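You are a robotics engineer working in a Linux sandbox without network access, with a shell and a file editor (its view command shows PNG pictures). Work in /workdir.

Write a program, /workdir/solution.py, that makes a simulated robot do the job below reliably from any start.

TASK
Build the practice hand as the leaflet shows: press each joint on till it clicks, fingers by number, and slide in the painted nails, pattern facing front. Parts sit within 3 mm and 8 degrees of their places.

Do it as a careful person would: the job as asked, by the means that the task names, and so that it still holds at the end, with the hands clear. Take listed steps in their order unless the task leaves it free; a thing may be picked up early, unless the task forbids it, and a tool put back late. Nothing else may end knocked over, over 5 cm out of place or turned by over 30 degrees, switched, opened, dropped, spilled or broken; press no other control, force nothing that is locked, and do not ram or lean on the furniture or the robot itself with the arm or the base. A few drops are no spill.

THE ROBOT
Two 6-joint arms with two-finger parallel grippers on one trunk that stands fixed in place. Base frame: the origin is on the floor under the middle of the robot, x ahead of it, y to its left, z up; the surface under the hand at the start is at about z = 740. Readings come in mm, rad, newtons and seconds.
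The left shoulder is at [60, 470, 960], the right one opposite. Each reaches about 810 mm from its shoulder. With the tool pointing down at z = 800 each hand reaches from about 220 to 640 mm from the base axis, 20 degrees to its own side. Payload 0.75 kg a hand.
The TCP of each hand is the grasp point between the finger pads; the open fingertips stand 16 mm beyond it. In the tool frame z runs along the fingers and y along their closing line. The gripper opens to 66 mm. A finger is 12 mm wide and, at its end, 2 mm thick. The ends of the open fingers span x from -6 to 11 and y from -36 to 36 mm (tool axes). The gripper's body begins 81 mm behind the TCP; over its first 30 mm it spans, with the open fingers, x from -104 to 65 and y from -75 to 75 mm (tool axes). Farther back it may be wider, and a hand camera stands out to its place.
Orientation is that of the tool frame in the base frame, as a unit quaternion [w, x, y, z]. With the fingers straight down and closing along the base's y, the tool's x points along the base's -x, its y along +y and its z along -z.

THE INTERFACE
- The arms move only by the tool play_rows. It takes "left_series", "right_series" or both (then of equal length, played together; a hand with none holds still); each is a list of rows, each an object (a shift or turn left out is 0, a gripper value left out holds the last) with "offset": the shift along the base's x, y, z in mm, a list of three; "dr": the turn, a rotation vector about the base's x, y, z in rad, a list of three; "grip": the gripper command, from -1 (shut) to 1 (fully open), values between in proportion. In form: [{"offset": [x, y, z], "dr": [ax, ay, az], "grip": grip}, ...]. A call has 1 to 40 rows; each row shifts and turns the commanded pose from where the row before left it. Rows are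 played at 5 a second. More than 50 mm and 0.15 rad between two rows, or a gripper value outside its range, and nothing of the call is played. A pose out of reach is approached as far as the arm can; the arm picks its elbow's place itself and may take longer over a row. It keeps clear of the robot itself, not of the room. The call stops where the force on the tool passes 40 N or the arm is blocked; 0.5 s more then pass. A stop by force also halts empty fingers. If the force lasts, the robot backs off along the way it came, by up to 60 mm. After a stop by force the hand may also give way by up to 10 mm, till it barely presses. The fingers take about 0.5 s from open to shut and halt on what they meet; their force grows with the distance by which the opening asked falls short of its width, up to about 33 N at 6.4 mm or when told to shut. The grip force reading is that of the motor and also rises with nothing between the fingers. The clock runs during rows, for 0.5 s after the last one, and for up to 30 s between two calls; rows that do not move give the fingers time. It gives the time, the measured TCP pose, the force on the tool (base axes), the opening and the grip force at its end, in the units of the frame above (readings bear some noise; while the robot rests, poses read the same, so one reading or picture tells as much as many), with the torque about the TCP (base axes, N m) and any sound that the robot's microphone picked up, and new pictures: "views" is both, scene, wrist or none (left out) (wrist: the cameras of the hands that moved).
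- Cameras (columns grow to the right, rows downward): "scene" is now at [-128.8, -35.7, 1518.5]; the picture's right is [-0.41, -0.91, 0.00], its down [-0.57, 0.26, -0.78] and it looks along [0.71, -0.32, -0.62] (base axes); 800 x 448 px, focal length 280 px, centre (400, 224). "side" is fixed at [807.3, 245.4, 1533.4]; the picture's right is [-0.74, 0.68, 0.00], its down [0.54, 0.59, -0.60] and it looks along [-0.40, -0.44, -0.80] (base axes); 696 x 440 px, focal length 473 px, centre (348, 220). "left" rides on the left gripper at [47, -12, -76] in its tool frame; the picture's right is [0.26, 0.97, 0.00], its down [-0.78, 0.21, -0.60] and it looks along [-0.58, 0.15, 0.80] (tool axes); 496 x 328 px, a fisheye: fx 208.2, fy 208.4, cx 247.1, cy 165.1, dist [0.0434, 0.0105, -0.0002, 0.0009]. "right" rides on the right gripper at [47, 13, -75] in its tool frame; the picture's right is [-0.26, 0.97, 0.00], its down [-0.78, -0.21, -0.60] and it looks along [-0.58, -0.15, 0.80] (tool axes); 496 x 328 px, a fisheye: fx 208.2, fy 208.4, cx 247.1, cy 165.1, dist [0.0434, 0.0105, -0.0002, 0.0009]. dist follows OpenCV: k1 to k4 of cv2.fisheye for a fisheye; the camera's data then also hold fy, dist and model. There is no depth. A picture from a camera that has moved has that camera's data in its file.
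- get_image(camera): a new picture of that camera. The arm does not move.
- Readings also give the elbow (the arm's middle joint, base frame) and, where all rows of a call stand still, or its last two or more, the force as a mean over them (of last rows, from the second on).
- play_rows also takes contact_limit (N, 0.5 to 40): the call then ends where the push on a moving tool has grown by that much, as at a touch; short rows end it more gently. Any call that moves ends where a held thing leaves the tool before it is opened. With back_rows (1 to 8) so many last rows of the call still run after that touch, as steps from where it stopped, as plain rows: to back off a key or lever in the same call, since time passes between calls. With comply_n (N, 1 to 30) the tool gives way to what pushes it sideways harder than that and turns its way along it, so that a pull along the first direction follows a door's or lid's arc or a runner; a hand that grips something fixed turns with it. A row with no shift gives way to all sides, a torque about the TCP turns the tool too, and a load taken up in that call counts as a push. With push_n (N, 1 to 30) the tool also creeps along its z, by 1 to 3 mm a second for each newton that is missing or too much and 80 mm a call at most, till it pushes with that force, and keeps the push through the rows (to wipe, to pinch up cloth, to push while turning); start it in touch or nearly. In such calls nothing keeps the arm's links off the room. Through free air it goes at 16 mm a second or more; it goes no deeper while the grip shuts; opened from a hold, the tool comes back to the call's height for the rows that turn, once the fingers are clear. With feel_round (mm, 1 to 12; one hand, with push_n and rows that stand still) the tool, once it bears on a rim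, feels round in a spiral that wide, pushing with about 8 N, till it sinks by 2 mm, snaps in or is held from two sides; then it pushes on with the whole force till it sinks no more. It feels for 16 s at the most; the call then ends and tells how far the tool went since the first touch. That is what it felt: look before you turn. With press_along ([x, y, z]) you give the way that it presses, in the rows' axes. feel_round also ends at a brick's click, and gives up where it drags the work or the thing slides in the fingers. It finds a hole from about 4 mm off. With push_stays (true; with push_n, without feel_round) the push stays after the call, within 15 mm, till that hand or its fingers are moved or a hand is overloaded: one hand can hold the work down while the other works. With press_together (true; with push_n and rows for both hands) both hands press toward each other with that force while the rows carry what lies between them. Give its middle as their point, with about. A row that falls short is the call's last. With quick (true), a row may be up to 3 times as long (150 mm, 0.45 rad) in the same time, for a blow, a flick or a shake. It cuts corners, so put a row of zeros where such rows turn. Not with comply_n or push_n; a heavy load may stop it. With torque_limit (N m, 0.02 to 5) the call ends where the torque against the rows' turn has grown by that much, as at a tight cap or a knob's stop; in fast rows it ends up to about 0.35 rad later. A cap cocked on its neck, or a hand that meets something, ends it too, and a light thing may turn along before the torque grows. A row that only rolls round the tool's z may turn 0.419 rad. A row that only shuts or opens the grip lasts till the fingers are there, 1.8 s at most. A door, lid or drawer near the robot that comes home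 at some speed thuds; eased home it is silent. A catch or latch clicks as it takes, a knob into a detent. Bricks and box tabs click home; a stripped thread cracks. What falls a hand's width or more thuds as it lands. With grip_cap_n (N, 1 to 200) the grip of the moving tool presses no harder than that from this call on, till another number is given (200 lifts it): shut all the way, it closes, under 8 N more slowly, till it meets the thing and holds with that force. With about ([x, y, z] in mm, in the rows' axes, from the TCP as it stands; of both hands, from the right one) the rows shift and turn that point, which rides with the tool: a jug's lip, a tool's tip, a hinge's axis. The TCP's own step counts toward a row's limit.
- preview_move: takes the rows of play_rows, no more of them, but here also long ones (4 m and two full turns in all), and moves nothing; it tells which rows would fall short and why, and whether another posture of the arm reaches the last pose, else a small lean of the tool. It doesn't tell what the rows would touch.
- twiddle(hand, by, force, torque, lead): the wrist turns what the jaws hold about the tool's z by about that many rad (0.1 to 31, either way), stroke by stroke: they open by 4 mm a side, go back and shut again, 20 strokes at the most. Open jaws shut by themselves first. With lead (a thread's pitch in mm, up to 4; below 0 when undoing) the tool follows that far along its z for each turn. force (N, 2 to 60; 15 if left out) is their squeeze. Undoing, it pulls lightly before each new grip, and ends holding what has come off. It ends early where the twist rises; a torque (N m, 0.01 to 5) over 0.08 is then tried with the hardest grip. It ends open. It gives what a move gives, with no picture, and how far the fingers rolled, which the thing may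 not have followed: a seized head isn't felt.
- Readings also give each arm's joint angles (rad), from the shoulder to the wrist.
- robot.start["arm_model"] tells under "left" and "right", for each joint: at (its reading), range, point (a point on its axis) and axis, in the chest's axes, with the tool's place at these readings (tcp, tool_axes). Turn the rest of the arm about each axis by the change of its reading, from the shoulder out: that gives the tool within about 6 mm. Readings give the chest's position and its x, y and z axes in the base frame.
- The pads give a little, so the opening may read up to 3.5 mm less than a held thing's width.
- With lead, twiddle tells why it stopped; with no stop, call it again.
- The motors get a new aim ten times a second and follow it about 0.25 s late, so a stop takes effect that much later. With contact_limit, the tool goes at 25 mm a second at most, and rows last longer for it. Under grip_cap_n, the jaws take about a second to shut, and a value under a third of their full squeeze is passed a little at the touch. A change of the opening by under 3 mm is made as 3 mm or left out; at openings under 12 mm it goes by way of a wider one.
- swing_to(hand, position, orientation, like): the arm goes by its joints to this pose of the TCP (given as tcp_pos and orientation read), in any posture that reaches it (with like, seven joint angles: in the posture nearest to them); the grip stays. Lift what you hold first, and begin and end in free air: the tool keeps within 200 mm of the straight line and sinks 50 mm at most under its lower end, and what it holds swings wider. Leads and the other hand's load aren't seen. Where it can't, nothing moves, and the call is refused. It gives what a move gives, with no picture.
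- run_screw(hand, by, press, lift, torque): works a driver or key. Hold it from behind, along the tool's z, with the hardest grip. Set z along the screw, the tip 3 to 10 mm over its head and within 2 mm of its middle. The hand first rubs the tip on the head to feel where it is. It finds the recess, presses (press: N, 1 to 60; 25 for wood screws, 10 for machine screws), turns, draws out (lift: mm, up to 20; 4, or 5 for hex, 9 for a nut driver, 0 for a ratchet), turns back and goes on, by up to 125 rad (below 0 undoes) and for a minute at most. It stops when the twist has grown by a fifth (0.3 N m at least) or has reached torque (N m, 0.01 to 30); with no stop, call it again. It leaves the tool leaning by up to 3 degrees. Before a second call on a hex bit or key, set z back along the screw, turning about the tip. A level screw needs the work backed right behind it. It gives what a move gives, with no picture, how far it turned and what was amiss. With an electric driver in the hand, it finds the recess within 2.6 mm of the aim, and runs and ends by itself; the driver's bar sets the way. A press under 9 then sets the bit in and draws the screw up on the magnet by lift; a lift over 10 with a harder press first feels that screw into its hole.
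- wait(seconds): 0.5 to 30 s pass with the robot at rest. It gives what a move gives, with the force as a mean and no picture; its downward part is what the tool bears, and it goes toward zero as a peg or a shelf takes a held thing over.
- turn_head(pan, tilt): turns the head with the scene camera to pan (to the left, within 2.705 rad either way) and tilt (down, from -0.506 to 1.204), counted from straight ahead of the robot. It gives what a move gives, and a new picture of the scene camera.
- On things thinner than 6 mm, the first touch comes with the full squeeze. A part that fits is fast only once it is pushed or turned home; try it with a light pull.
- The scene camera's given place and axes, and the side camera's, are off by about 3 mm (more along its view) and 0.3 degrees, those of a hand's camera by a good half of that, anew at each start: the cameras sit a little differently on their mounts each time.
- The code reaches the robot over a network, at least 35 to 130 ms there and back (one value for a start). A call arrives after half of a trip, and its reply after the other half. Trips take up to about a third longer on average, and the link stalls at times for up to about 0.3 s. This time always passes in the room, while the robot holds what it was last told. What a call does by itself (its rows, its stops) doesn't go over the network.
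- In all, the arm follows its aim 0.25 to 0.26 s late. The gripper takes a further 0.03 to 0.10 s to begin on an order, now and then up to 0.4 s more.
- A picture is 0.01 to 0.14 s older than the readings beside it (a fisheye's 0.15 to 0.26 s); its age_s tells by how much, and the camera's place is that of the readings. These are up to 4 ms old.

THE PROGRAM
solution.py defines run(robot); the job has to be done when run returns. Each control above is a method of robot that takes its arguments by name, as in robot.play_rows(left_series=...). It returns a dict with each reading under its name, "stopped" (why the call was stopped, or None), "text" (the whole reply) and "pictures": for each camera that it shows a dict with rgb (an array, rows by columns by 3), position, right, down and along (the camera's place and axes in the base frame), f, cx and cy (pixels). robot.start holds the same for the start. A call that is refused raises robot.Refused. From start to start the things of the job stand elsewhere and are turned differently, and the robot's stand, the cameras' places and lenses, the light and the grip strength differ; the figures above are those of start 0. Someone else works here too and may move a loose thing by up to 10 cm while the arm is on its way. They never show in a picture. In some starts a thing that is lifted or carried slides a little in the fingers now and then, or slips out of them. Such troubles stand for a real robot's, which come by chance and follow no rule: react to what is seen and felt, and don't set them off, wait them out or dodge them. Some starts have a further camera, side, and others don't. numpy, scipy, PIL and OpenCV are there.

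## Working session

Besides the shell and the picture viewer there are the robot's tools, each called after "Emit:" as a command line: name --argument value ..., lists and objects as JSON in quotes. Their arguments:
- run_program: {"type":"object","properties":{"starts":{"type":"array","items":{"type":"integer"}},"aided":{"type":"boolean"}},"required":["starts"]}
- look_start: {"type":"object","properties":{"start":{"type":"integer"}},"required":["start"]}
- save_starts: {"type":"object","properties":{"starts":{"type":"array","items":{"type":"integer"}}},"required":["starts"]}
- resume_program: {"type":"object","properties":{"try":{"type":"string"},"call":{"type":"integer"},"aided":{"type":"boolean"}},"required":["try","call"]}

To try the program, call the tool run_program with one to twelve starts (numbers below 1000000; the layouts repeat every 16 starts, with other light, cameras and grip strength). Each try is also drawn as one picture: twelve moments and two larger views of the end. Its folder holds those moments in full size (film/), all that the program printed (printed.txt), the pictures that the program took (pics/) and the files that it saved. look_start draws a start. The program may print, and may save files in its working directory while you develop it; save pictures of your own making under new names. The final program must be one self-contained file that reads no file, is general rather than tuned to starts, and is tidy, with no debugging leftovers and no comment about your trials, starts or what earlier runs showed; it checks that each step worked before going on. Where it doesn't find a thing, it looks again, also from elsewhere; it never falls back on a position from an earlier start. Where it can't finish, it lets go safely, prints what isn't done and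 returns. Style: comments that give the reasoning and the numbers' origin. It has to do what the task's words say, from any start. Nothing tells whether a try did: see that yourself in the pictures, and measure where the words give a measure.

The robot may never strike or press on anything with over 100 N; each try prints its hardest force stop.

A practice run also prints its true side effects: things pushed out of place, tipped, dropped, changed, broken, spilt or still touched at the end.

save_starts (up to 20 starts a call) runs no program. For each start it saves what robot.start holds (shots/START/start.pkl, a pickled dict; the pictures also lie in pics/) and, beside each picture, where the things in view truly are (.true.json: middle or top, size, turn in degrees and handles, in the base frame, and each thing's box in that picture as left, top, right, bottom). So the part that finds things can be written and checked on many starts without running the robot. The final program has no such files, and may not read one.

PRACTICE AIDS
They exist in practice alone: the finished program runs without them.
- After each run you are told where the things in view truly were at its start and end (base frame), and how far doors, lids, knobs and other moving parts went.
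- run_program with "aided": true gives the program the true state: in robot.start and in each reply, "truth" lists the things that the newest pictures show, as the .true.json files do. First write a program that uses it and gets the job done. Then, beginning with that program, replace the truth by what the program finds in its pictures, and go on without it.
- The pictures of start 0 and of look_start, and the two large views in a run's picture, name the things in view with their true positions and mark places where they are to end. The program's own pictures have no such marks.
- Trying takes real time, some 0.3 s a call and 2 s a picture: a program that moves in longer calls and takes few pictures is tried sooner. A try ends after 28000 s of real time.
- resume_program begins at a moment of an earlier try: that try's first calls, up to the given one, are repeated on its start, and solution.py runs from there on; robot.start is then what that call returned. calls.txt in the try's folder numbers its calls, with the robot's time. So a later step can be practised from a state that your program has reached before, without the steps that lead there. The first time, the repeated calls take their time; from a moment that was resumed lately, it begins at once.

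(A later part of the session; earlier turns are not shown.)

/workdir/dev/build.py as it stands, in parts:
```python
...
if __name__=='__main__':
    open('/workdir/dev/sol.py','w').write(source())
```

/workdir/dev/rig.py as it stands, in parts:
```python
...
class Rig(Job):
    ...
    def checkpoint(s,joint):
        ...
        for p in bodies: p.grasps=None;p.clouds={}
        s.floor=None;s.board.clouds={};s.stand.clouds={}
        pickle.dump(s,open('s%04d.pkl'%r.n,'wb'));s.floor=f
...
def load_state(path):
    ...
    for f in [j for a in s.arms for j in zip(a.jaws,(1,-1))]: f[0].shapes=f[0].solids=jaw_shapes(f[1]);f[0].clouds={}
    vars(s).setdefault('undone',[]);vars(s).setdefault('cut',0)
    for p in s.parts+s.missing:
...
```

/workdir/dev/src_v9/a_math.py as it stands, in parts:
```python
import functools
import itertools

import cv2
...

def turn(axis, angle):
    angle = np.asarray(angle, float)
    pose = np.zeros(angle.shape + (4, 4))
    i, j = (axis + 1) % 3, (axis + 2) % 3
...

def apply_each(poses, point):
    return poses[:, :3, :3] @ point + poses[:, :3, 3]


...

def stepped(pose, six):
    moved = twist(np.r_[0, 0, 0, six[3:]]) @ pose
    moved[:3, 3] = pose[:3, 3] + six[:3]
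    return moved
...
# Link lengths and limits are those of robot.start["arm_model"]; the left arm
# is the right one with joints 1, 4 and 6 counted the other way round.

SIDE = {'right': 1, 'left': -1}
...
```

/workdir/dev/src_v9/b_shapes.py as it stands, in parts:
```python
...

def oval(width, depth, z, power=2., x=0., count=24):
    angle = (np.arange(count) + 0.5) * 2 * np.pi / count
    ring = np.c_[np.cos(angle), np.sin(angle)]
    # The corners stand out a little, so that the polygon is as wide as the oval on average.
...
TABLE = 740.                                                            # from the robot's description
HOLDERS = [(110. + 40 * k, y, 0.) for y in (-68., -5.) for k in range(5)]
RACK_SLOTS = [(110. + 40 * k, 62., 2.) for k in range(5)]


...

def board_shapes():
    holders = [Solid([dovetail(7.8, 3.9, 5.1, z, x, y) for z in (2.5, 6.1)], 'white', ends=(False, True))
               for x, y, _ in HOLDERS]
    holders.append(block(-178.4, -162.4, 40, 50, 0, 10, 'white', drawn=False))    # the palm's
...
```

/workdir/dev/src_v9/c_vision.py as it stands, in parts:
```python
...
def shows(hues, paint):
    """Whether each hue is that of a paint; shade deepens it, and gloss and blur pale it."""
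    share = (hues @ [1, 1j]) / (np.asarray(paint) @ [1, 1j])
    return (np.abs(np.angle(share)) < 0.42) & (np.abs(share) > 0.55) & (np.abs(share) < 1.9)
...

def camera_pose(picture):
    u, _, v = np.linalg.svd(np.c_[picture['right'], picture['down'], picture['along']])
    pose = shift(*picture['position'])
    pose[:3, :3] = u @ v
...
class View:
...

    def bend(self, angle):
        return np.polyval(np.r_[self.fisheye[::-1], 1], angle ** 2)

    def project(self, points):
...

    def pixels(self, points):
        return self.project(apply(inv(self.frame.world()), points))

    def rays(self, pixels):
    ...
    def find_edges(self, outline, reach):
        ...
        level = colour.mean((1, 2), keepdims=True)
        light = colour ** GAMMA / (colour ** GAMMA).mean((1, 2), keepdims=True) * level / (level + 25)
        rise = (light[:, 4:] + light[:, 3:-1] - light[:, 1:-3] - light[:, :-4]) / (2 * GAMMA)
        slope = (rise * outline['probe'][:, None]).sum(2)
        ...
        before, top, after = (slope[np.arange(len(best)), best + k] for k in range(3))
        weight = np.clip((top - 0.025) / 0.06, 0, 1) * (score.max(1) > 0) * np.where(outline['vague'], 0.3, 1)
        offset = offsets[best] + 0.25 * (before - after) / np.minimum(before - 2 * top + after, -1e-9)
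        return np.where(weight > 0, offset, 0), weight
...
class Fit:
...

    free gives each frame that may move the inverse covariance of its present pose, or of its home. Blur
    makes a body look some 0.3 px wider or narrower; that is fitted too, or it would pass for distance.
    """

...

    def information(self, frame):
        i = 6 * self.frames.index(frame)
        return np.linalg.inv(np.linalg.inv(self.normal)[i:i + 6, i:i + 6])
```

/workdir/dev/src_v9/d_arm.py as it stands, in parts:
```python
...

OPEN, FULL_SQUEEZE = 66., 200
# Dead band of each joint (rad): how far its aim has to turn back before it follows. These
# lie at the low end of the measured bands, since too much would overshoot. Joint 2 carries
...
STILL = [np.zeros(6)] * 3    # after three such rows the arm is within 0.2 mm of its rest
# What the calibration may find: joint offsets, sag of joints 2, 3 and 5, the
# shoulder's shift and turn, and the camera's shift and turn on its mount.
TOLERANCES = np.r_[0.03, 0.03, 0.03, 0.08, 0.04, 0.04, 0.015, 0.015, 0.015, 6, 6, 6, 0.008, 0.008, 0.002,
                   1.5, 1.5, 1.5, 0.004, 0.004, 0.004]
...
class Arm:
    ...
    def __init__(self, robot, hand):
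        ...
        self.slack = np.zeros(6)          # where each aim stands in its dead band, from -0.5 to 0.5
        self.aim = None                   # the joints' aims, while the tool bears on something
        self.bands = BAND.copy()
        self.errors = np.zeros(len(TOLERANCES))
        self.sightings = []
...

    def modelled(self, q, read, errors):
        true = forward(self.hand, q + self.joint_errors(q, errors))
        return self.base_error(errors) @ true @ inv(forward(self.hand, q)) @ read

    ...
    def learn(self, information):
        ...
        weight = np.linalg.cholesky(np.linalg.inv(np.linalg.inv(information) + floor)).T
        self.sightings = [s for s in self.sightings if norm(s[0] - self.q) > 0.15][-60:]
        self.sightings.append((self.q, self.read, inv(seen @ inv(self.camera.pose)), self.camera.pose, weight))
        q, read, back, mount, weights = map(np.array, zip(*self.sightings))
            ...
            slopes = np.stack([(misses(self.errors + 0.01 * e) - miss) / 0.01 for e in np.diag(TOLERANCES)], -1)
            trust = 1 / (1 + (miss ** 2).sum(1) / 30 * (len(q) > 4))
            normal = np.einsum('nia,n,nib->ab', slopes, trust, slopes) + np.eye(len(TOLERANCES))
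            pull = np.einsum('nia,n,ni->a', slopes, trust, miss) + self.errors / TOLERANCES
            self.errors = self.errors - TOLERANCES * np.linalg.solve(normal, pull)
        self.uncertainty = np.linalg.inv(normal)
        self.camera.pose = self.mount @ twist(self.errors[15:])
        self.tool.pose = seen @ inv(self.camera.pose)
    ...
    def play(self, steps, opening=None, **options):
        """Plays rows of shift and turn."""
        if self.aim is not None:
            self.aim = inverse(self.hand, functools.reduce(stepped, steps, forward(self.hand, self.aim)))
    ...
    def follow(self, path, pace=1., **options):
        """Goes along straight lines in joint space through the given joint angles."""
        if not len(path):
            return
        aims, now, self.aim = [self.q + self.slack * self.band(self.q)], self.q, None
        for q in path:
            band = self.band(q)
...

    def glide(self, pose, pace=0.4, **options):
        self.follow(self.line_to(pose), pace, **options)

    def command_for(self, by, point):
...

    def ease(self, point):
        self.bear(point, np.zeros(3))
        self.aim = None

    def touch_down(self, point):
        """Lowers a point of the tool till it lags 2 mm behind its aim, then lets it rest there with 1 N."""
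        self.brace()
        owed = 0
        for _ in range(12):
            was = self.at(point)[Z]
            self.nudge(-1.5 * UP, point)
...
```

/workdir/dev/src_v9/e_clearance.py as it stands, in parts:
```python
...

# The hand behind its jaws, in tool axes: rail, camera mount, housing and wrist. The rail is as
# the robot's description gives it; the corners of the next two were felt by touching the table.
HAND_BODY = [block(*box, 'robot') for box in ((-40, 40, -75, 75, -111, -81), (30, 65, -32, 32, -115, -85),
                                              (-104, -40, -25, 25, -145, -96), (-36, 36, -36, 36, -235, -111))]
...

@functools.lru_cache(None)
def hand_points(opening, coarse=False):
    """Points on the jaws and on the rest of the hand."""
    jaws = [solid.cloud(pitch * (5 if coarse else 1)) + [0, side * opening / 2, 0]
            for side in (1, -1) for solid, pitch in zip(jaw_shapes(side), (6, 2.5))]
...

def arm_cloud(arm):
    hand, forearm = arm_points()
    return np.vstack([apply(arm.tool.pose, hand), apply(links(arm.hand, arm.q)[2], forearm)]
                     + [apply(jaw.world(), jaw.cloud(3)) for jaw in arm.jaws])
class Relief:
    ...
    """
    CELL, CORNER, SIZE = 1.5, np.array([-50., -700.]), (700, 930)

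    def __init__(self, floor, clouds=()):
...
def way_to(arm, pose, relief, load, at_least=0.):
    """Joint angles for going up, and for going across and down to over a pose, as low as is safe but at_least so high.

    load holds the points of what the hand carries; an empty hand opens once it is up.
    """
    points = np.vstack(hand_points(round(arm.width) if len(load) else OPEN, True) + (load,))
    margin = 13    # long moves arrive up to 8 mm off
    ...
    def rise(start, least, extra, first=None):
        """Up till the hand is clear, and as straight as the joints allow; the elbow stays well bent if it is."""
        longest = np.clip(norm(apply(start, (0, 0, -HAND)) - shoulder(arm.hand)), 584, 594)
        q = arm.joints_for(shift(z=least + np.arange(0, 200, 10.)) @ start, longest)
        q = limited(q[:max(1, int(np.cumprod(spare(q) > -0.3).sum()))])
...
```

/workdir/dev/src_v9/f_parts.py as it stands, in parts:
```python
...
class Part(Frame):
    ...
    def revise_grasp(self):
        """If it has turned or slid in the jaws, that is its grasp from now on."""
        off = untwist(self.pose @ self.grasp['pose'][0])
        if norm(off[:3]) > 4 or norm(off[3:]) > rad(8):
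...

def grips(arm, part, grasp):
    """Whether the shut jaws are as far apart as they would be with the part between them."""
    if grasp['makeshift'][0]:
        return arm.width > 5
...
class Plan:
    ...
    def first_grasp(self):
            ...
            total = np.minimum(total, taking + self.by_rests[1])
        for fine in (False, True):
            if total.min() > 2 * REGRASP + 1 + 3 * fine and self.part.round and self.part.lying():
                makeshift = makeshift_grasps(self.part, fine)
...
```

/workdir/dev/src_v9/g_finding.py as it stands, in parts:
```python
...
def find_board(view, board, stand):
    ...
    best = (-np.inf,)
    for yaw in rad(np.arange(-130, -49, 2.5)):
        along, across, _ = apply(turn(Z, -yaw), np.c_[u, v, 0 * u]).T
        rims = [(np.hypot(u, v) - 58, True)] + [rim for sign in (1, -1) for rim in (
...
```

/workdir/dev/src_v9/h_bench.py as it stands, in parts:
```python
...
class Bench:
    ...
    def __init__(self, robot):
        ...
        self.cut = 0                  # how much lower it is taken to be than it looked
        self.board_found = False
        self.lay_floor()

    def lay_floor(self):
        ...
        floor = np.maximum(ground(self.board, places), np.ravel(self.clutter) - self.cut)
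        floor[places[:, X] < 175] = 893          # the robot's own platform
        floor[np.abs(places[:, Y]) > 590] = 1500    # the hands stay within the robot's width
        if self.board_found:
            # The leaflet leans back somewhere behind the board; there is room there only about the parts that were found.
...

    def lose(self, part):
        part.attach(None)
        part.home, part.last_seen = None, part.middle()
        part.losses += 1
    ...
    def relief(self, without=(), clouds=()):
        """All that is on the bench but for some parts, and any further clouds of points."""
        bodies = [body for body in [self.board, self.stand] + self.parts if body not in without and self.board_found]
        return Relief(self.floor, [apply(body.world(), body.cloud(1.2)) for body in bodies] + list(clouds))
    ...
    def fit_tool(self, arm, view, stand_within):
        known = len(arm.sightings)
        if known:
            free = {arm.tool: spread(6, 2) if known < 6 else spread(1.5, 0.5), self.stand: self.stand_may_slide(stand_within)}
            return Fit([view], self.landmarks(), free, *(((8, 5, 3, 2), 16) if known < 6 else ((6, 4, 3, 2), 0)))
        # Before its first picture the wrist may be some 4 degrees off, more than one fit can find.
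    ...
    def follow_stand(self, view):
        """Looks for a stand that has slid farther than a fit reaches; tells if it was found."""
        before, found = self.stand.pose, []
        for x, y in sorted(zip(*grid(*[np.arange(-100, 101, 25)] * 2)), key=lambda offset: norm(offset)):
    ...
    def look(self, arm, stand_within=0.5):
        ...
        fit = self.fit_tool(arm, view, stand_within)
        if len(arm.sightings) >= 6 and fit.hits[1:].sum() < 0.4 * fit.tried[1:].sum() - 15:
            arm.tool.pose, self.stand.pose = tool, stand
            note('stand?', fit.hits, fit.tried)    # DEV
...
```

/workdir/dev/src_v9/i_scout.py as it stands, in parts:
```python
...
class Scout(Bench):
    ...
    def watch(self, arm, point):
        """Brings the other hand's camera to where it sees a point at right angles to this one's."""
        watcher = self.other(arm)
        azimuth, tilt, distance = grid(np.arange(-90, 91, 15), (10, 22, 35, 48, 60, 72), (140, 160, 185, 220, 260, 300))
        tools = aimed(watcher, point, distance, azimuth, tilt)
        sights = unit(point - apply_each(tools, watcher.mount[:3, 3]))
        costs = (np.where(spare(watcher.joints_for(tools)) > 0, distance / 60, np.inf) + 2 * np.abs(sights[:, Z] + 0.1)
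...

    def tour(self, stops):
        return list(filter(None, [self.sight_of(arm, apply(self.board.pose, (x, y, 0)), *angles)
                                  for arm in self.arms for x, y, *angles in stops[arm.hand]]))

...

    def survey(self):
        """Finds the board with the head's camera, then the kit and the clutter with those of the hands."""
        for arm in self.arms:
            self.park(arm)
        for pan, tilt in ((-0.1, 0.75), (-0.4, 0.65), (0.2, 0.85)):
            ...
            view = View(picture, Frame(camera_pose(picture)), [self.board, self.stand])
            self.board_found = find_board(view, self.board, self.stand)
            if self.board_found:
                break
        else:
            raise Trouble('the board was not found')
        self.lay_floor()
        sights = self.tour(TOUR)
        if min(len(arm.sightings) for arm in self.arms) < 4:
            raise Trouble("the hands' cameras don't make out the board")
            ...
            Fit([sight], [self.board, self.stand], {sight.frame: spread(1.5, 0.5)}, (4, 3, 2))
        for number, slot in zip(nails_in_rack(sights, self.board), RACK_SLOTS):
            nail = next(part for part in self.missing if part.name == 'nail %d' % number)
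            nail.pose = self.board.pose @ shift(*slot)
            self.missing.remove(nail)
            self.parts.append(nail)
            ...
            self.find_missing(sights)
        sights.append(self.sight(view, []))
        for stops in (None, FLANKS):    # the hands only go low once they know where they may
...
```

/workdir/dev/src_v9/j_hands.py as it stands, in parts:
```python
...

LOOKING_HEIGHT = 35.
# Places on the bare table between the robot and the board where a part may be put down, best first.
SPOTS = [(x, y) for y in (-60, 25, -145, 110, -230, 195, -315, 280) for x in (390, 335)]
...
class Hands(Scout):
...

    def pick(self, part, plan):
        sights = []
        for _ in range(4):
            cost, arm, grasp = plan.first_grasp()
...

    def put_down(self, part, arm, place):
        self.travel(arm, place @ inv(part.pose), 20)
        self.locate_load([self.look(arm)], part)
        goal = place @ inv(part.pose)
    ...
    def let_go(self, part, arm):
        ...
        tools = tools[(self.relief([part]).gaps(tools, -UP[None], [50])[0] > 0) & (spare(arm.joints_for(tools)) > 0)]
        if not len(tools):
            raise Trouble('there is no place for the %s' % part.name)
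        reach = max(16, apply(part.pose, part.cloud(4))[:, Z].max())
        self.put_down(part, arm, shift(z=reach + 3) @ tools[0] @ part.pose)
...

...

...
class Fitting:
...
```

```bash
cd /workdir; cat > dev/e9.py <<'EOF'
import sys; sys.path.insert(0,'/workdir/dev')
from ed import edit
edit('src/a_math.py',
'''import functools
import itertools
''','''"""Builds the practice hand: cuff, palm, fingers by number, fingertips and nails, in the leaflet's order.

The arms truly stand some mm and degrees from their readings, while a peg draws a part in from only 2 mm. So
all is done by sight. The kit is modelled as convex solids, and their outlines are fitted to the pictures of
the hands' cameras; each fit also calibrates the arm that took the picture. One hand carries a part, the
other watches the joint from the side. A joint counts as made when its click is heard, a nail when it is
seen in its pocket. A part that lies, or can't be pressed on as it is held, is regrasped by way of the table.

Lengths are mm, forces N, and angles rad, except for short lists of degrees. The robot's figures come from its
description unless they are marked as measured; the kit's are measured on its parts. Costs only rank choices:
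1 is about a grasp with 2 mm of room beside the jaws, and one more regrasp costs 2.5.
"""
import contextlib
import functools
import itertools
''')
edit('src/d_arm.py',
'''        self.uncertainty = np.linalg.inv(normal)
''','',
'''        self.aim = None                   # the joints' aims, while the tool bears on something
''','''        self.aim = None                   # the joints' aims, while the tool bears on something
        self.anchor = None                # the tool's reading from before it did so
''')
edit('src/h_bench.py',
"        self.board_found = False\n","        self.overview = None          # the head's view in which the board was found\n",
"if self.board_found:","if self.overview:",
"and self.board_found]","and self.overview]")
edit('src/i_scout.py',
'''    def survey(self):
        """Finds the board with the head's camera, then the kit and the clutter with those of the hands."""
        for arm in self.arms:
''','''    def overlook(self):
        """Finds the board with the head's camera, once the hands are out of its way."""
        for arm in self.arms:
''',
'''            self.board_found = find_board(view, self.board, self.stand)
            if self.board_found:
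                break
        else:
            raise Trouble('the board was not found')
        self.lay_floor()
        sights = self.tour(TOUR)
''','''            if find_board(view, self.board, self.stand):
                self.overview = view
                return self.lay_floor()
        raise Trouble('the board was not found')

    def survey(self):
        """Finds the kit and the clutter with the cameras of the hands."""
        if not self.overview:
            self.overlook()
        sights = self.tour(TOUR)
''',
'''        for number, slot in zip(nails_in_rack(sights, self.board), RACK_SLOTS):
            nail = next(part for part in self.missing if part.name == 'nail %d' % number)
            nail.pose = self.board.pose @ shift(*slot)
''','''        slots = dict(zip(nails_in_rack(sights, self.board), RACK_SLOTS))
        for nail in [part for part in self.missing if part.kind == 'nail']:
            nail.pose = self.board.pose @ shift(*slots[nail.number])
''',
"sights.append(self.sight(view, []))","sights.append(self.sight(self.overview, []))")
edit('src/j_hands.py',
'''        if not len(tools):
            raise Trouble('there is no place for the %s' % part.name)
        reach = max(16, apply(part.pose, part.cloud(4))[:, Z].max())
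        self.put_down(part, arm, shift(z=reach + 3) @ tools[0] @ part.pose)
        self.lose(part)
''','''        reach = max(16, apply(part.pose, part.cloud(4))[:, Z].max())    # the jaws end 16 mm beyond the TCP
        for tool in tools[:4]:
            with contextlib.suppress(NoWay):
                self.put_down(part, arm, shift(z=reach + 3) @ tool @ part.pose)
                return self.lose(part)
        raise Trouble('there is no place for the %s' % part.name)
''')
edit('src/k_job.py',
'''    def attempt(self, step, *arguments):
        """Takes a step; tells if it went without trouble."""
        try:
            step(*arguments)
            return True
        except (Trouble, self.robot.Refused) as trouble:
            print('Trouble:', trouble)
            note('TROUBLE', str(trouble))    # DEV
            return False
''','''    def attempt(self, step, *arguments, tries=1):
        """Tries a step up to so many times; tells if it went without trouble. A fit that has no solution is trouble too."""
        for _ in range(tries):
            try:
                step(*arguments)
                return True
            except (Trouble, self.robot.Refused, ValueError) as trouble:
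                print('Trouble:', trouble)
                note('TROUBLE', str(trouble))    # DEV
        return False
''',
'''        """Looks the hand over from the front with both cameras; returns the joints that aren't as they should be."""
''','''        """Looks the hand over from the front with both cameras, for joints that aren't as they should be."""
''',
"        return [joint for joint in self.joints if not joint.part or not self.confirm(joint, sights)]\n",
"        self.doubtful = [joint for joint in self.joints if joint.part and not self.confirm(joint, sights)]\n",
'''        self.survey()
        for _ in range(3):
            self.build()
            self.undone = self.inspect()
''','''        if not self.attempt(self.survey, tries=3):
            return
        for _ in range(3):
            self.build()
            self.attempt(self.inspect, tries=3)
''',
"            any(self.attempt(self.park, arm) for _ in range(3))\n","            self.attempt(self.park, arm, tries=3)\n",
"                self.attempt(self.let_go, self.held(arm), arm)\n","                self.attempt(self.let_go, self.held(arm), arm)\n",
"self.undone = []","self.doubtful = []",
"joint in self.undone]","joint in self.doubtful]")
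edit('dev/rig.py',"vars(s).setdefault('undone',[])","vars(s).setdefault('doubtful',[]);vars(s).setdefault('overview',True)",
"s.floor=None;s.board.clouds={}","s.floor=None;s.overview=True;s.board.clouds={}")
EOF
python dev/e9.py && python dev/build.py
cat > dev/final.py <<'EOF'
import sys,re,ast; sys.path.insert(0,'/workdir/dev')
import build
lines=[l for l in build.source().split('\n') if not l.endswith('# DEV')]
s='\n'.join(lines)
s=re.sub(r'\n{4,}','\n\n\n',s).rstrip('\n')+'\n'
s=re.sub(r'(\n# -{20,} [^\n]*\n)\n\n',r'\1\n',s)
out=sys.argv[1] if sys.argv[1:] else '/workdir/solution.py'
open(out,'w').write(s)
t=ast.parse(s)
names=[n.id for n in ast.walk(t) if isinstance(n,ast.Name) and isinstance(n.ctx,ast.Load)]+[n.attr for n in ast.walk(t) if isinstance(n,ast.Attribute) and isinstance(n.ctx,ast.Load)]
used=set(names)
for n in ast.walk(t):
    if isinstance(n,(ast.FunctionDef,ast.ClassDef)) and n.name not in used and not n.name.startswith('__') and n.name!='run': print('unused def',n.name)
    if isinstance(n,ast.Attribute) and isinstance(n.ctx,ast.Store) and n.attr not in used: print('unused attr',n.attr,n.lineno)
    if isinstance(n,ast.Name) and isinstance(n.ctx,ast.Store) and n.id not in used and n.id!='_': print('unused name',n.id,n.lineno)
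    if isinstance(n,ast.FunctionDef):
        loc={m.id for m in ast.walk(n) if isinstance(m,ast.Name) and isinstance(m.ctx,ast.Load)}
        for m in ast.walk(n):
            if isinstance(m,ast.Name) and isinstance(m.ctx,ast.Store) and m.id not in loc and m.id!='_': print('unused local',n.name,m.id,m.lineno)
            if isinstance(m,ast.arg) and m.arg not in loc and m.arg!='self': print('unused arg',n.name,m.arg)
import builtins
defined={n.name for n in ast.walk(t) if isinstance(n,(ast.FunctionDef,ast.ClassDef))}|{n.id for n in ast.walk(t) if isinstance(n,ast.Name) and isinstance(n.ctx,ast.Store)}|{n.arg for n in ast.walk(t) if isinstance(n,ast.arg)}|{(a.asname or a.name) for n in ast.walk(t) if isinstance(n,(ast.Import,ast.ImportFrom)) for a in n.names}|{n.name for n in ast.walk(t) if isinstance(n,ast.ExceptHandler)}|set(dir(builtins))
for n in ast.walk(t):
    if isinstance(n,ast.Name) and n.id not in defined: print('UNDEFINED',n.id,n.lineno)
L=s.split('\n');print(len(L),'lines; over 120:',sum(len(l)>120 for l in L),'max',max(map(len,L)))
EOF
python dev/final.py /workdir/dev/final_try.py; awk 'length>120{print FILENAME":"FNR": "length}' dev/final_try.py | wc -l;  awk 'length>120 && !/# DEV/{print FILENAME":"FNR": "$0}' src/*.py
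```

```text
unused arg grips part
unused local look fit 2289
2608 lines; over 120: 21 max 130
21
src/b_shapes.py:149:     return Solid([dovetail(9, 5.1, 6.4, z + up, x, 0, inset) for up, inset in ((0, 0), (7.2, 0), (PEG_HEIGHT, 0.9))], 'white')
src/b_shapes.py:167:     rings = [oval(57.1 - inset, 41.3 - inset, z, 2.24, count=36) for z, inset in ((0, 1.8), (1.8, 0), (20, 0), (21.7, 1.8))]
src/f_parts.py:202:     """The same for pressing a part on; a nearly straight elbow moves in jerks, and at such a wrist the force readings go wild."""
src/f_parts.py:239:         self.rests, self.tolls = np.reshape([pose for pose, _ in rests], (-1, 4, 4)), np.array([toll for _, toll in rests])
src/g_finding.py:84:         coloured = sight.grown(norm(hues - HUES['table'], axis=2) > 0.11, 1)    # where two colours meet, they blend to grey
src/g_finding.py:227:         return max(judged, key=lambda entry: entry[0] + np.interp(entry[2][Z, Y], (-1, -0.85, 0.85, 1), (8, 0, 0, 25)))[2]
src/g_finding.py:283:         # The thumb's nail has no colour, but it is lighter than all round it but the rack, the stand's lettering and the leaflet.
src/h_bench.py:37:             # The leaflet leans back somewhere behind the board; there is room there only about the parts that were found.
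src/h_bench.py:53:         return [self.stand] + [part for part in self.parts if self.stand in part.chain() and part.kind not in ('cuff', 'nail')]
src/h_bench.py:93:             free = {arm.tool: spread(6, 2) if known < 6 else spread(1.5, 0.5), self.stand: self.stand_may_slide(stand_within)}
src/h_bench.py:134:         """Fits a part to views, also after each of some turns in its own axes; it stays as it was unless it is found."""
src/h_bench.py:186:         return self.locate(views, part, lambda pose: spread((5, 0.5, 5), (4, 10, 6), pose), 24, pads @ turns @ inv(pads))
src/i_scout.py:40:         gaps = [tree.query(apply(tool, hand), distance_upper_bound=14)[0].min() for tool in arm.pose_at(np.array([arm.q] + up))]
src/j_hands.py:67:         just_seen = sights and norm(off[:3]) < 25 and norm(off[3:]) < 0.3    # from here; another look would only add noise
src/j_hands.py:202:         """The part's pose so high over its seat; a nail keeps in front of its bed till it has passed the tip's crown."""
src/j_hands.py:261:         """Brings the part down till it has begun to slide on; tells if it did, rather than being another finger's tip."""
src/k_job.py:20:         # Where a nail can stand meanwhile, and at what cost. A pocket has 4 degrees of play, which gain a hand 14 mm of reach.
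src/k_job.py:33:         rests = np.reshape([spot @ turn(Z, yaw) @ way for spot in spots for yaw in rad(AROUND) for way in ways], (-1, 4, 4))
src/k_job.py:38:             taken = [joint.world()] + [other.world() for other in self.parts if other.kind == 'nail' and other is not part]
src/k_job.py:74:                 Fitting(self, part, arm, min(self.stations, key=lambda station: norm(station.world() - place))).carry_out()
src/k_job.py:135:         """Tries a step up to so many times; tells if it went without trouble. A fit that has no solution is trouble too."""
```

```bash
cd /workdir; cat > dev/e10.py <<'EOF'
import sys; sys.path.insert(0,'/workdir/dev')
from ed import edit
edit('src/a_math.py',
'''def turn(axis, angle):
''','''def turn(axis, angle):
    """The pose that is turned about one of the axes."""
''',
'''def apply_each(poses, point):
''','''def apply_each(poses, point):
    """One point under each of many poses."""
''',
'''def stepped(pose, six):
''','''def stepped(pose, six):
    """A pose after such a step, as a row of play_rows makes it."""
''',
'''# is the right one with joints 1, 4 and 6 counted the other way round.
''','''# is the right one with joints 1, 4 and 6 counted the other way round. Of the seven
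# joints that are read, the third is fixed and is left out here.
''')

edit('src/b_shapes.py',
'''def oval(width, depth, z, power=2., x=0., count=24):
''','''def oval(width, depth, z, power=2., x=0., count=24):
    """A level ring; the higher the power, the squarer it is."""
''',
'''HOLDERS = [(110. + 40 * k, y, 0.) for y in (-68., -5.) for k in range(5)]
RACK_SLOTS = [(110. + 40 * k, 62., 2.) for k in range(5)]
''','''# The board's fittings, from its middle: two rows of keyed holders, for fingers and for tips, and the nails' rack.
HOLDERS = [(110. + 40 * k, y, 0.) for y in (-68., -5.) for k in range(5)]
RACK_SLOTS = [(110. + 40 * k, 62., 2.) for k in range(5)]
''',
'''    return Solid([dovetail(9, 5.1, 6.4, z + up, x, 0, inset) for up, inset in ((0, 0), (7.2, 0), (PEG_HEIGHT, 0.9))], 'white')
''','''    rings = [dovetail(9, 5.1, 6.4, z + up, x, 0, inset) for up, inset in ((0, 0), (7.2, 0), (PEG_HEIGHT, 0.9))]
    return Solid(rings, 'white')
''',
'''def board_shapes():
''','''def board_shapes():
    """The table, the board, the rack and the holders; x runs to the right and y to the back."""
''',
'''    rings = [oval(57.1 - inset, 41.3 - inset, z, 2.24, count=36) for z, inset in ((0, 1.8), (1.8, 0), (20, 0), (21.7, 1.8))]
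''','''    rings = [oval(57.1 - inset, 41.3 - inset, z, 2.24, count=36)
             for z, inset in ((0, 1.8), (1.8, 0), (20, 0), (21.7, 1.8))]
''')

edit('src/c_vision.py',
'''    """Whether each hue is that of a paint; shade deepens it, and gloss and blur pale it."""
''','''    """Whether each hue is that of a paint.

    Its direction tells the paint; its depth may be half or twice as much, as shade deepens it and gloss pales it.
    """
''',
'''def camera_pose(picture):
''','''def camera_pose(picture):
    """The camera's axes are given rounded, so they are set square first."""
''',
'''    def bend(self, angle):
''','''    def bend(self, angle):
        """The factor of OpenCV's fisheye model."""
''',
'''    def pixels(self, points):
''','''    def pixels(self, points):
        """The same for points in the base's axes."""
''',
'''        light = colour ** GAMMA / (colour ** GAMMA).mean((1, 2), keepdims=True) * level / (level + 25)
''','''        # Steps count against the light round them, but less in the dark (under 25 of 255), where grain makes them.
        light = colour ** GAMMA / (colour ** GAMMA).mean((1, 2), keepdims=True) * level / (level + 25)
''',
'''        weight = np.clip((top - 0.025) / 0.06, 0, 1) * (score.max(1) > 0) * np.where(outline['vague'], 0.3, 1)
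''','''        # A step of 2.5 % may be grain; from 8.5 % on it counts in full. A parabola gives the fraction of a pixel.
        weight = np.clip((top - 0.025) / 0.06, 0, 1) * (score.max(1) > 0) * np.where(outline['vague'], 0.3, 1)
''',
'''    free gives each frame that may move the inverse covariance of its present pose, or of its home. Blur
    makes a body look some 0.3 px wider or narrower; that is fitted too, or it would pass for distance.
''','''    free gives each frame that may move the inverse covariance of its present pose, or of its home. Edges are
    sought within each of reaches (px) in turn, after a shift of the whole outline by up to search (px). Blur
    makes a body look some 0.3 px wider or narrower; that is fitted too, or it would pass for distance.
''',
'''    def information(self, frame):
''','''    def information(self, frame):
        """The inverse covariance of a frame's fitted pose, whatever the others' are."""
''')

edit('src/d_arm.py',
'''OPEN, FULL_SQUEEZE = 66., 200
''','''OPEN, FULL_SQUEEZE = 66., 200    # the jaws' widest opening, and the grip_cap_n that lifts the cap
''',
'''# What the calibration may find: joint offsets, sag of joints 2, 3 and 5, the
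# shoulder's shift and turn, and the camera's shift and turn on its mount.
''','''# What the calibration may find: joint offsets, sag of joints 2, 3 and 5, the shoulder's shift and turn, and
# the camera's shift and turn on its mount. Together they allow the 2 to 6 degrees of the robot's description.
''',
'''    def modelled(self, q, read, errors):
''','''    def modelled(self, q, read, errors):
        """The true pose of the tool for a reading of it."""
''',
'''        self.sightings = [s for s in self.sightings if norm(s[0] - self.q) > 0.15][-60:]
''','''        # Only the newest picture of each posture is kept, so that no posture outweighs the others.
        self.sightings = [s for s in self.sightings if norm(s[0] - self.q) > 0.15][-60:]
''',
'''            trust = 1 / (1 + (miss ** 2).sum(1) / 30 * (len(q) > 4))
''','''            trust = 1 / (1 + (miss ** 2).sum(1) / 30 * (len(q) > 4))    # a good picture's six squares add up to 6
''',
'''        """Plays rows of shift and turn."""
''','''        """Plays rows of shift and turn, and listens for a click."""
''',
'''        """Goes along straight lines in joint space through the given joint angles."""
''','''        """Goes along straight lines in joint space through the given joint angles.

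        Wherever a joint turns back, its aim first crosses the dead band.
        """
''',
'''    def glide(self, pose, pace=0.4, **options):
''','''    def glide(self, pose, pace=0.4, **options):
        """A short, straight move at under half the pace."""
''',
'''        """Lowers a point of the tool till it lags 2 mm behind its aim, then lets it rest there with 1 N."""
''','''        """Lowers a point of the tool till it lags 2 mm behind its aim, then lets it rest there with 1 N.

        So light a touch is lost in the friction of the force readings, but it shows in the pose.
        """
''',
'''    def ease(self, point):
''','''    def ease(self, point):
        """Stops pressing."""
''')

edit('src/e_clearance.py',
'''# The hand behind its jaws, in tool axes: rail, camera mount, housing and wrist. The rail is as
# the robot's description gives it; the corners of the next two were felt by touching the table.
''','''# The hand behind its jaws, in tool axes: rail, camera mount, housing and wrist. The rail is as
# the robot's description gives it; the corners of the next two are measured against a table top.
''',
'''def arm_cloud(arm):
''','''def arm_cloud(arm):
    """Those points and the jaws', where the arm is now."""
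''',
'''    CELL, CORNER, SIZE = 1.5, np.array([-50., -700.]), (700, 930)
''','''    CELL, CORNER, SIZE = 1.5, np.array([-50., -700.]), (700, 930)    # as far as the arms reach ahead of the robot
''',
'''    """Joint angles for going up, and for going across and down to over a pose, as low as is safe but at_least so high.

    load holds the points of what the hand carries; an empty hand opens once it is up.
''','''    """Joint angles for going up, and for going across and down to over a pose, as low as is safe but at_least so high.

    load holds the points of what the hand carries; an empty hand opens once it is up. The robot's own swing_to
    may stray by 200 mm, which is too much near the hand.
''',
'''        longest = np.clip(norm(apply(start, (0, 0, -HAND)) - shoulder(arm.hand)), 584, 594)
''','''        longest = np.clip(norm(apply(start, (0, 0, -HAND)) - shoulder(arm.hand)), 584, 594)    # straight: 606 mm
''')

edit('src/f_parts.py',
'''@functools.lru_cache(None)
def grasps_of(kind, length):
''','''@functools.lru_cache(None)
def grasps_of(kind, length):
    """All grasps of a kind of part; the widths are those of its shapes, and a nail is held by its free end."""
''',
'''        """If it has turned or slid in the jaws, that is its grasp from now on."""
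''','''        """If it has turned or slid in the jaws by more than they set it square, that is its grasp from now on."""
''',
'''def grips(arm, part, grasp):
    """Whether the shut jaws are as far apart as they would be with the part between them."""
''','''def grips(arm, grasp):
    """Whether the shut jaws are as far apart as a grasp is wide; the pads give by up to 3.5 mm."""
''',
'''    """The same for pressing a part on; a nearly straight elbow moves in jerks, and at such a wrist the force readings go wild."""
''','''    """The same for pressing a part on.

    A nearly straight elbow moves in jerks, and at a nearly straight wrist the force readings go wild.
    """
''',
'''        self.rests, self.tolls = np.reshape([pose for pose, _ in rests], (-1, 4, 4)), np.array([toll for _, toll in rests])
''','''        self.rests = np.reshape([pose for pose, _ in rests], (-1, 4, 4))
        self.tolls = np.array([toll for _, toll in rests])
''',
'''        for fine in (False, True):
''','''        for fine in (False, True):    # a makeshift grasp takes two regrasps, so it is only sought if all else is dearer
''')

edit('src/g_finding.py',
'''        coloured = sight.grown(norm(hues - HUES['table'], axis=2) > 0.11, 1)    # where two colours meet, they blend to grey
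''','''        # Where two colours meet they blend to grey, so the coloured patches are widened.
        coloured = sight.grown(norm(hues - HUES['table'], axis=2) > 0.11, 1)
''',
'''        return max(judged, key=lambda entry: entry[0] + np.interp(entry[2][Z, Y], (-1, -0.85, 0.85, 1), (8, 0, 0, 25)))[2]
''','''        odds = np.interp([pose[Z, Y] for _, _, pose in judged], (-1, -0.85, 0.85, 1), (8, 0, 0, 25))
        return judged[np.argmax(odds + [merit for merit, _, _ in judged])][2]
''',
'''        # The thumb's nail has no colour, but it is lighter than all round it but the rack, the stand's lettering and the leaflet.
''','''        # The thumb's nail has no colour, but only the rack, the stand's lettering and the leaflet are as light.
''',
'''    for yaw in rad(np.arange(-130, -49, 2.5)):
''','''    for yaw in rad(np.arange(-130, -49, 2.5)):    # it faces the robot, give or take 40 degrees
''')

edit('src/h_bench.py',
'''            # The leaflet leans back somewhere behind the board; there is room there only about the parts that were found.
''','''            # The leaflet leans back somewhere behind the board; there is room there only round the parts.
''',
'''        return [self.stand] + [part for part in self.parts if self.stand in part.chain() and part.kind not in ('cuff', 'nail')]
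''','''        return [self.stand] + [part for part in self.parts
                               if self.stand in part.chain() and part.kind not in ('cuff', 'nail')]
''',
'''        known = len(arm.sightings)
        if known:
            free = {arm.tool: spread(6, 2) if known < 6 else spread(1.5, 0.5), self.stand: self.stand_may_slide(stand_within)}
''','''        """The search is wide till the calibration has six postures to go by."""
        known = len(arm.sightings)
        if known:
            free = {arm.tool: spread(6, 2) if known < 6 else spread(1.5, 0.5),
                    self.stand: self.stand_may_slide(stand_within)}
''',
'''        """Fits a part to views, also after each of some turns in its own axes; it stays as it was unless it is found."""
''','''        """Fits a part to views, also after each of some turns in its own axes; unless it is found, it stays put."""
''',
'''        return self.locate(views, part, lambda pose: spread((5, 0.5, 5), (4, 10, 6), pose), 24, pads @ turns @ inv(pads))
''','''        swings = pads @ turns @ inv(pads)
        return self.locate(views, part, lambda pose: spread((5, 0.5, 5), (4, 10, 6), pose), 24, swings)
''',
'''    def lose(self, part):
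''','''    def lose(self, part):
        """The part has to be found anew."""
''',
'''        """Looks for a stand that has slid farther than a fit reaches; tells if it was found."""
''','''        """Looks for a stand that has been moved, by up to the 10 cm that the task warns of; tells if it was found."""
''',
'''        if len(arm.sightings) >= 6 and fit.hits[1:].sum() < 0.4 * fit.tried[1:].sum() - 15:
''','''        # Where the stand should be in plain view, at least 40 % of its outline lie on edges.
        if len(arm.sightings) >= 6 and fit.hits[1:].sum() < 0.4 * fit.tried[1:].sum() - 15:
''',
'''        floor[places[:, X] < 175] = 893          # the robot's own platform
''','''        floor[places[:, X] < 175] = 893             # the robot's own platform, measured
''')

edit('src/i_scout.py',
'''        gaps = [tree.query(apply(tool, hand), distance_upper_bound=14)[0].min() for tool in arm.pose_at(np.array([arm.q] + up))]
''','''        gaps = [tree.query(apply(tool, hand), distance_upper_bound=14)[0].min()
                for tool in arm.pose_at(np.array([arm.q] + up))]
''',
'''        """Brings the other hand's camera to where it sees a point at right angles to this one's."""
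''','''        """Brings the other hand's camera to where it sees a point at right angles to this one's.

        Each then shows the depth that the other can't; near and nearly level is best.
        """
''',
'''    def tour(self, stops):
''','''    def tour(self, stops):
        """Sights from those stops that the hands can get to."""
''')

edit('src/j_hands.py',
'''LOOKING_HEIGHT = 35.
''','''LOOKING_HEIGHT = 35.    # over a grasp: the jaws are still clear of the part, and the camera has it in view
''',
'''        just_seen = sights and norm(off[:3]) < 25 and norm(off[3:]) < 0.3    # from here; another look would only add noise
''','''        # If the part has just been seen from here, another look would only add noise.
        just_seen = sights and norm(off[:3]) < 25 and norm(off[3:]) < 0.3
''',
'''    def pick(self, part, plan):
''','''    def pick(self, part, plan):
        """Takes a part and lifts it; the jaws' opening and a picture tell that it is held, and how."""
''',
"grips(arm, part, grasp)","grips(arm, grasp)",
'''    def put_down(self, part, arm, place):
''','''    def put_down(self, part, arm, place):
        """Sets a part down on the table, after a look at how it lies in the jaws by now."""
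''',
'''    def release(self, part, arm, pose, onto=None):
''','''    def release(self, part, arm, pose, onto=None):
        """The jaws open only as far as they have to, and leave straight up."""
''',
'''        if not seen or norm(off[:3]) > 2.6 or norm(off[3:]) > rad(7):
''','''        if not seen or norm(off[:3]) > 2.6 or norm(off[3:]) > rad(7):    # a little within the task's 3 mm and 8 degrees
''',
'''PUSHES = (6, 12, 18, 24, 29, 33, 37, 41, 48)    # N; the robot itself stops where its reading passes 40 N
''','''# Push fits take 5 to 45 N, so the push grows in steps; the robot itself stops where its reading passes 40 N.
PUSHES = (6, 12, 18, 24, 29, 33, 37, 41, 48)
''',
'''        """The part's pose so high over its seat; a nail keeps in front of its bed till it has passed the tip's crown."""
''','''        """The part's pose so high over its seat; a nail keeps in front of its bed till it is past the tip's crown."""
''',
'''        """Brings the part down till it has begun to slide on; tells if it did, rather than being another finger's tip."""
''','''        """Brings the part down till it begins to slide on; tells if it did, rather than being another finger's tip."""
''',
'''        # The push has to point into the stand's foot, or the stand tips over its rim.
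''','''        # The push has to point into the stand's foot, or the stand tips over its rim; 28 mm is half its radius.
''',
'''        fit = Fit(views, hands.landmarks() + [part], {**free, part: part.in_jaws(part.pose)}, (3, 2))
''','''        Fit(views, hands.landmarks() + [part], {**free, part: part.in_jaws(part.pose)}, (3, 2))
''',
'''        hands.seen(arm, views, fit, before)    # DEV
''','''        hands.seen(arm, views, Fit(views, hands.landmarks() + [part], {}, (2,)), before)    # DEV
''')

edit('src/k_job.py',
'''class Job(Hands):
''','''class Job(Hands):
    """The order of the work, and what is done when a step fails."""

''',
'''        # Where a nail can stand meanwhile, and at what cost. A pocket has 4 degrees of play, which gain a hand 14 mm of reach.
''','''        # Where a nail can stand meanwhile, and at what cost. A pocket's 4 degrees of play gain a hand 14 mm of reach.
''',
'''    def plan(self, part, joint, due=True):
''','''    def plan(self, part, joint, due=True):
        """A plan with all the free places where the part could be regrasped."""
''',
'''        rests = np.reshape([spot @ turn(Z, yaw) @ way for spot in spots for yaw in rad(AROUND) for way in ways], (-1, 4, 4))
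''','''        rests = [spot @ turn(Z, yaw) @ way for spot in spots for yaw in rad(AROUND) for way in ways]
        rests = np.reshape(rests, (-1, 4, 4))
''',
'''            taken = [joint.world()] + [other.world() for other in self.parts if other.kind == 'nail' and other is not part]
''','''            others = [other.world() for other in self.parts if other.kind == 'nail' and other is not part]
            taken = [joint.world()] + others
''',
'''                Fitting(self, part, arm, min(self.stations, key=lambda station: norm(station.world() - place))).carry_out()
''','''                station = min(self.stations, key=lambda station: norm(station.world() - place))
                Fitting(self, part, arm, station).carry_out()
''',
'''        """Tries a step up to so many times; tells if it went without trouble. A fit that has no solution is trouble too."""
''','''        """Tries a step up to so many times; tells if it went through. A ValueError is a fit without a solution."""
''',
"grips(arm, part, part.grasp)","grips(arm, part.grasp)",
'''    def work(self):
''','''    def work(self):
        """Builds the hand, and puts in anew any nail that the last look finds wanting."""
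''')
EOF
python dev/e10.py && python dev/build.py && python dev/final.py /workdir/dev/final_try.py; awk 'length>120 && !/# DEV/{print FILENAME":"FNR": "$0}' src/*.py; grep -n "DEV\|note(\|print(" dev/final_try.py
```

```text
2669 lines; over 120: 0 max 120
2623:                print('Trouble:', trouble)
2662:        print('Not done: ' + ', '.join(undone) if undone else 'The hand is built.')
```

```bash
cd /workdir; cp solution.py dev/stub.py; python dev/final.py && python -c "
import importlib.util,sys
s=importlib.util.spec_from_file_location('s','/workdir/solution.py');m=importlib.util.module_from_spec(s);s.loader.exec_module(m);print(m.run)"; rm -rf __pycache__; cp solution.py dev/final_1.py; md5sum solution.py; df -h /workdir | tail -1
```

```text
2669 lines; over 120: 0 max 120
<function run at 0x7f064bb0b740>
352566542b0d816f71aff6c51b6466d3  solution.py
/dev/vda        252G  9.3G   72G  12% /
```

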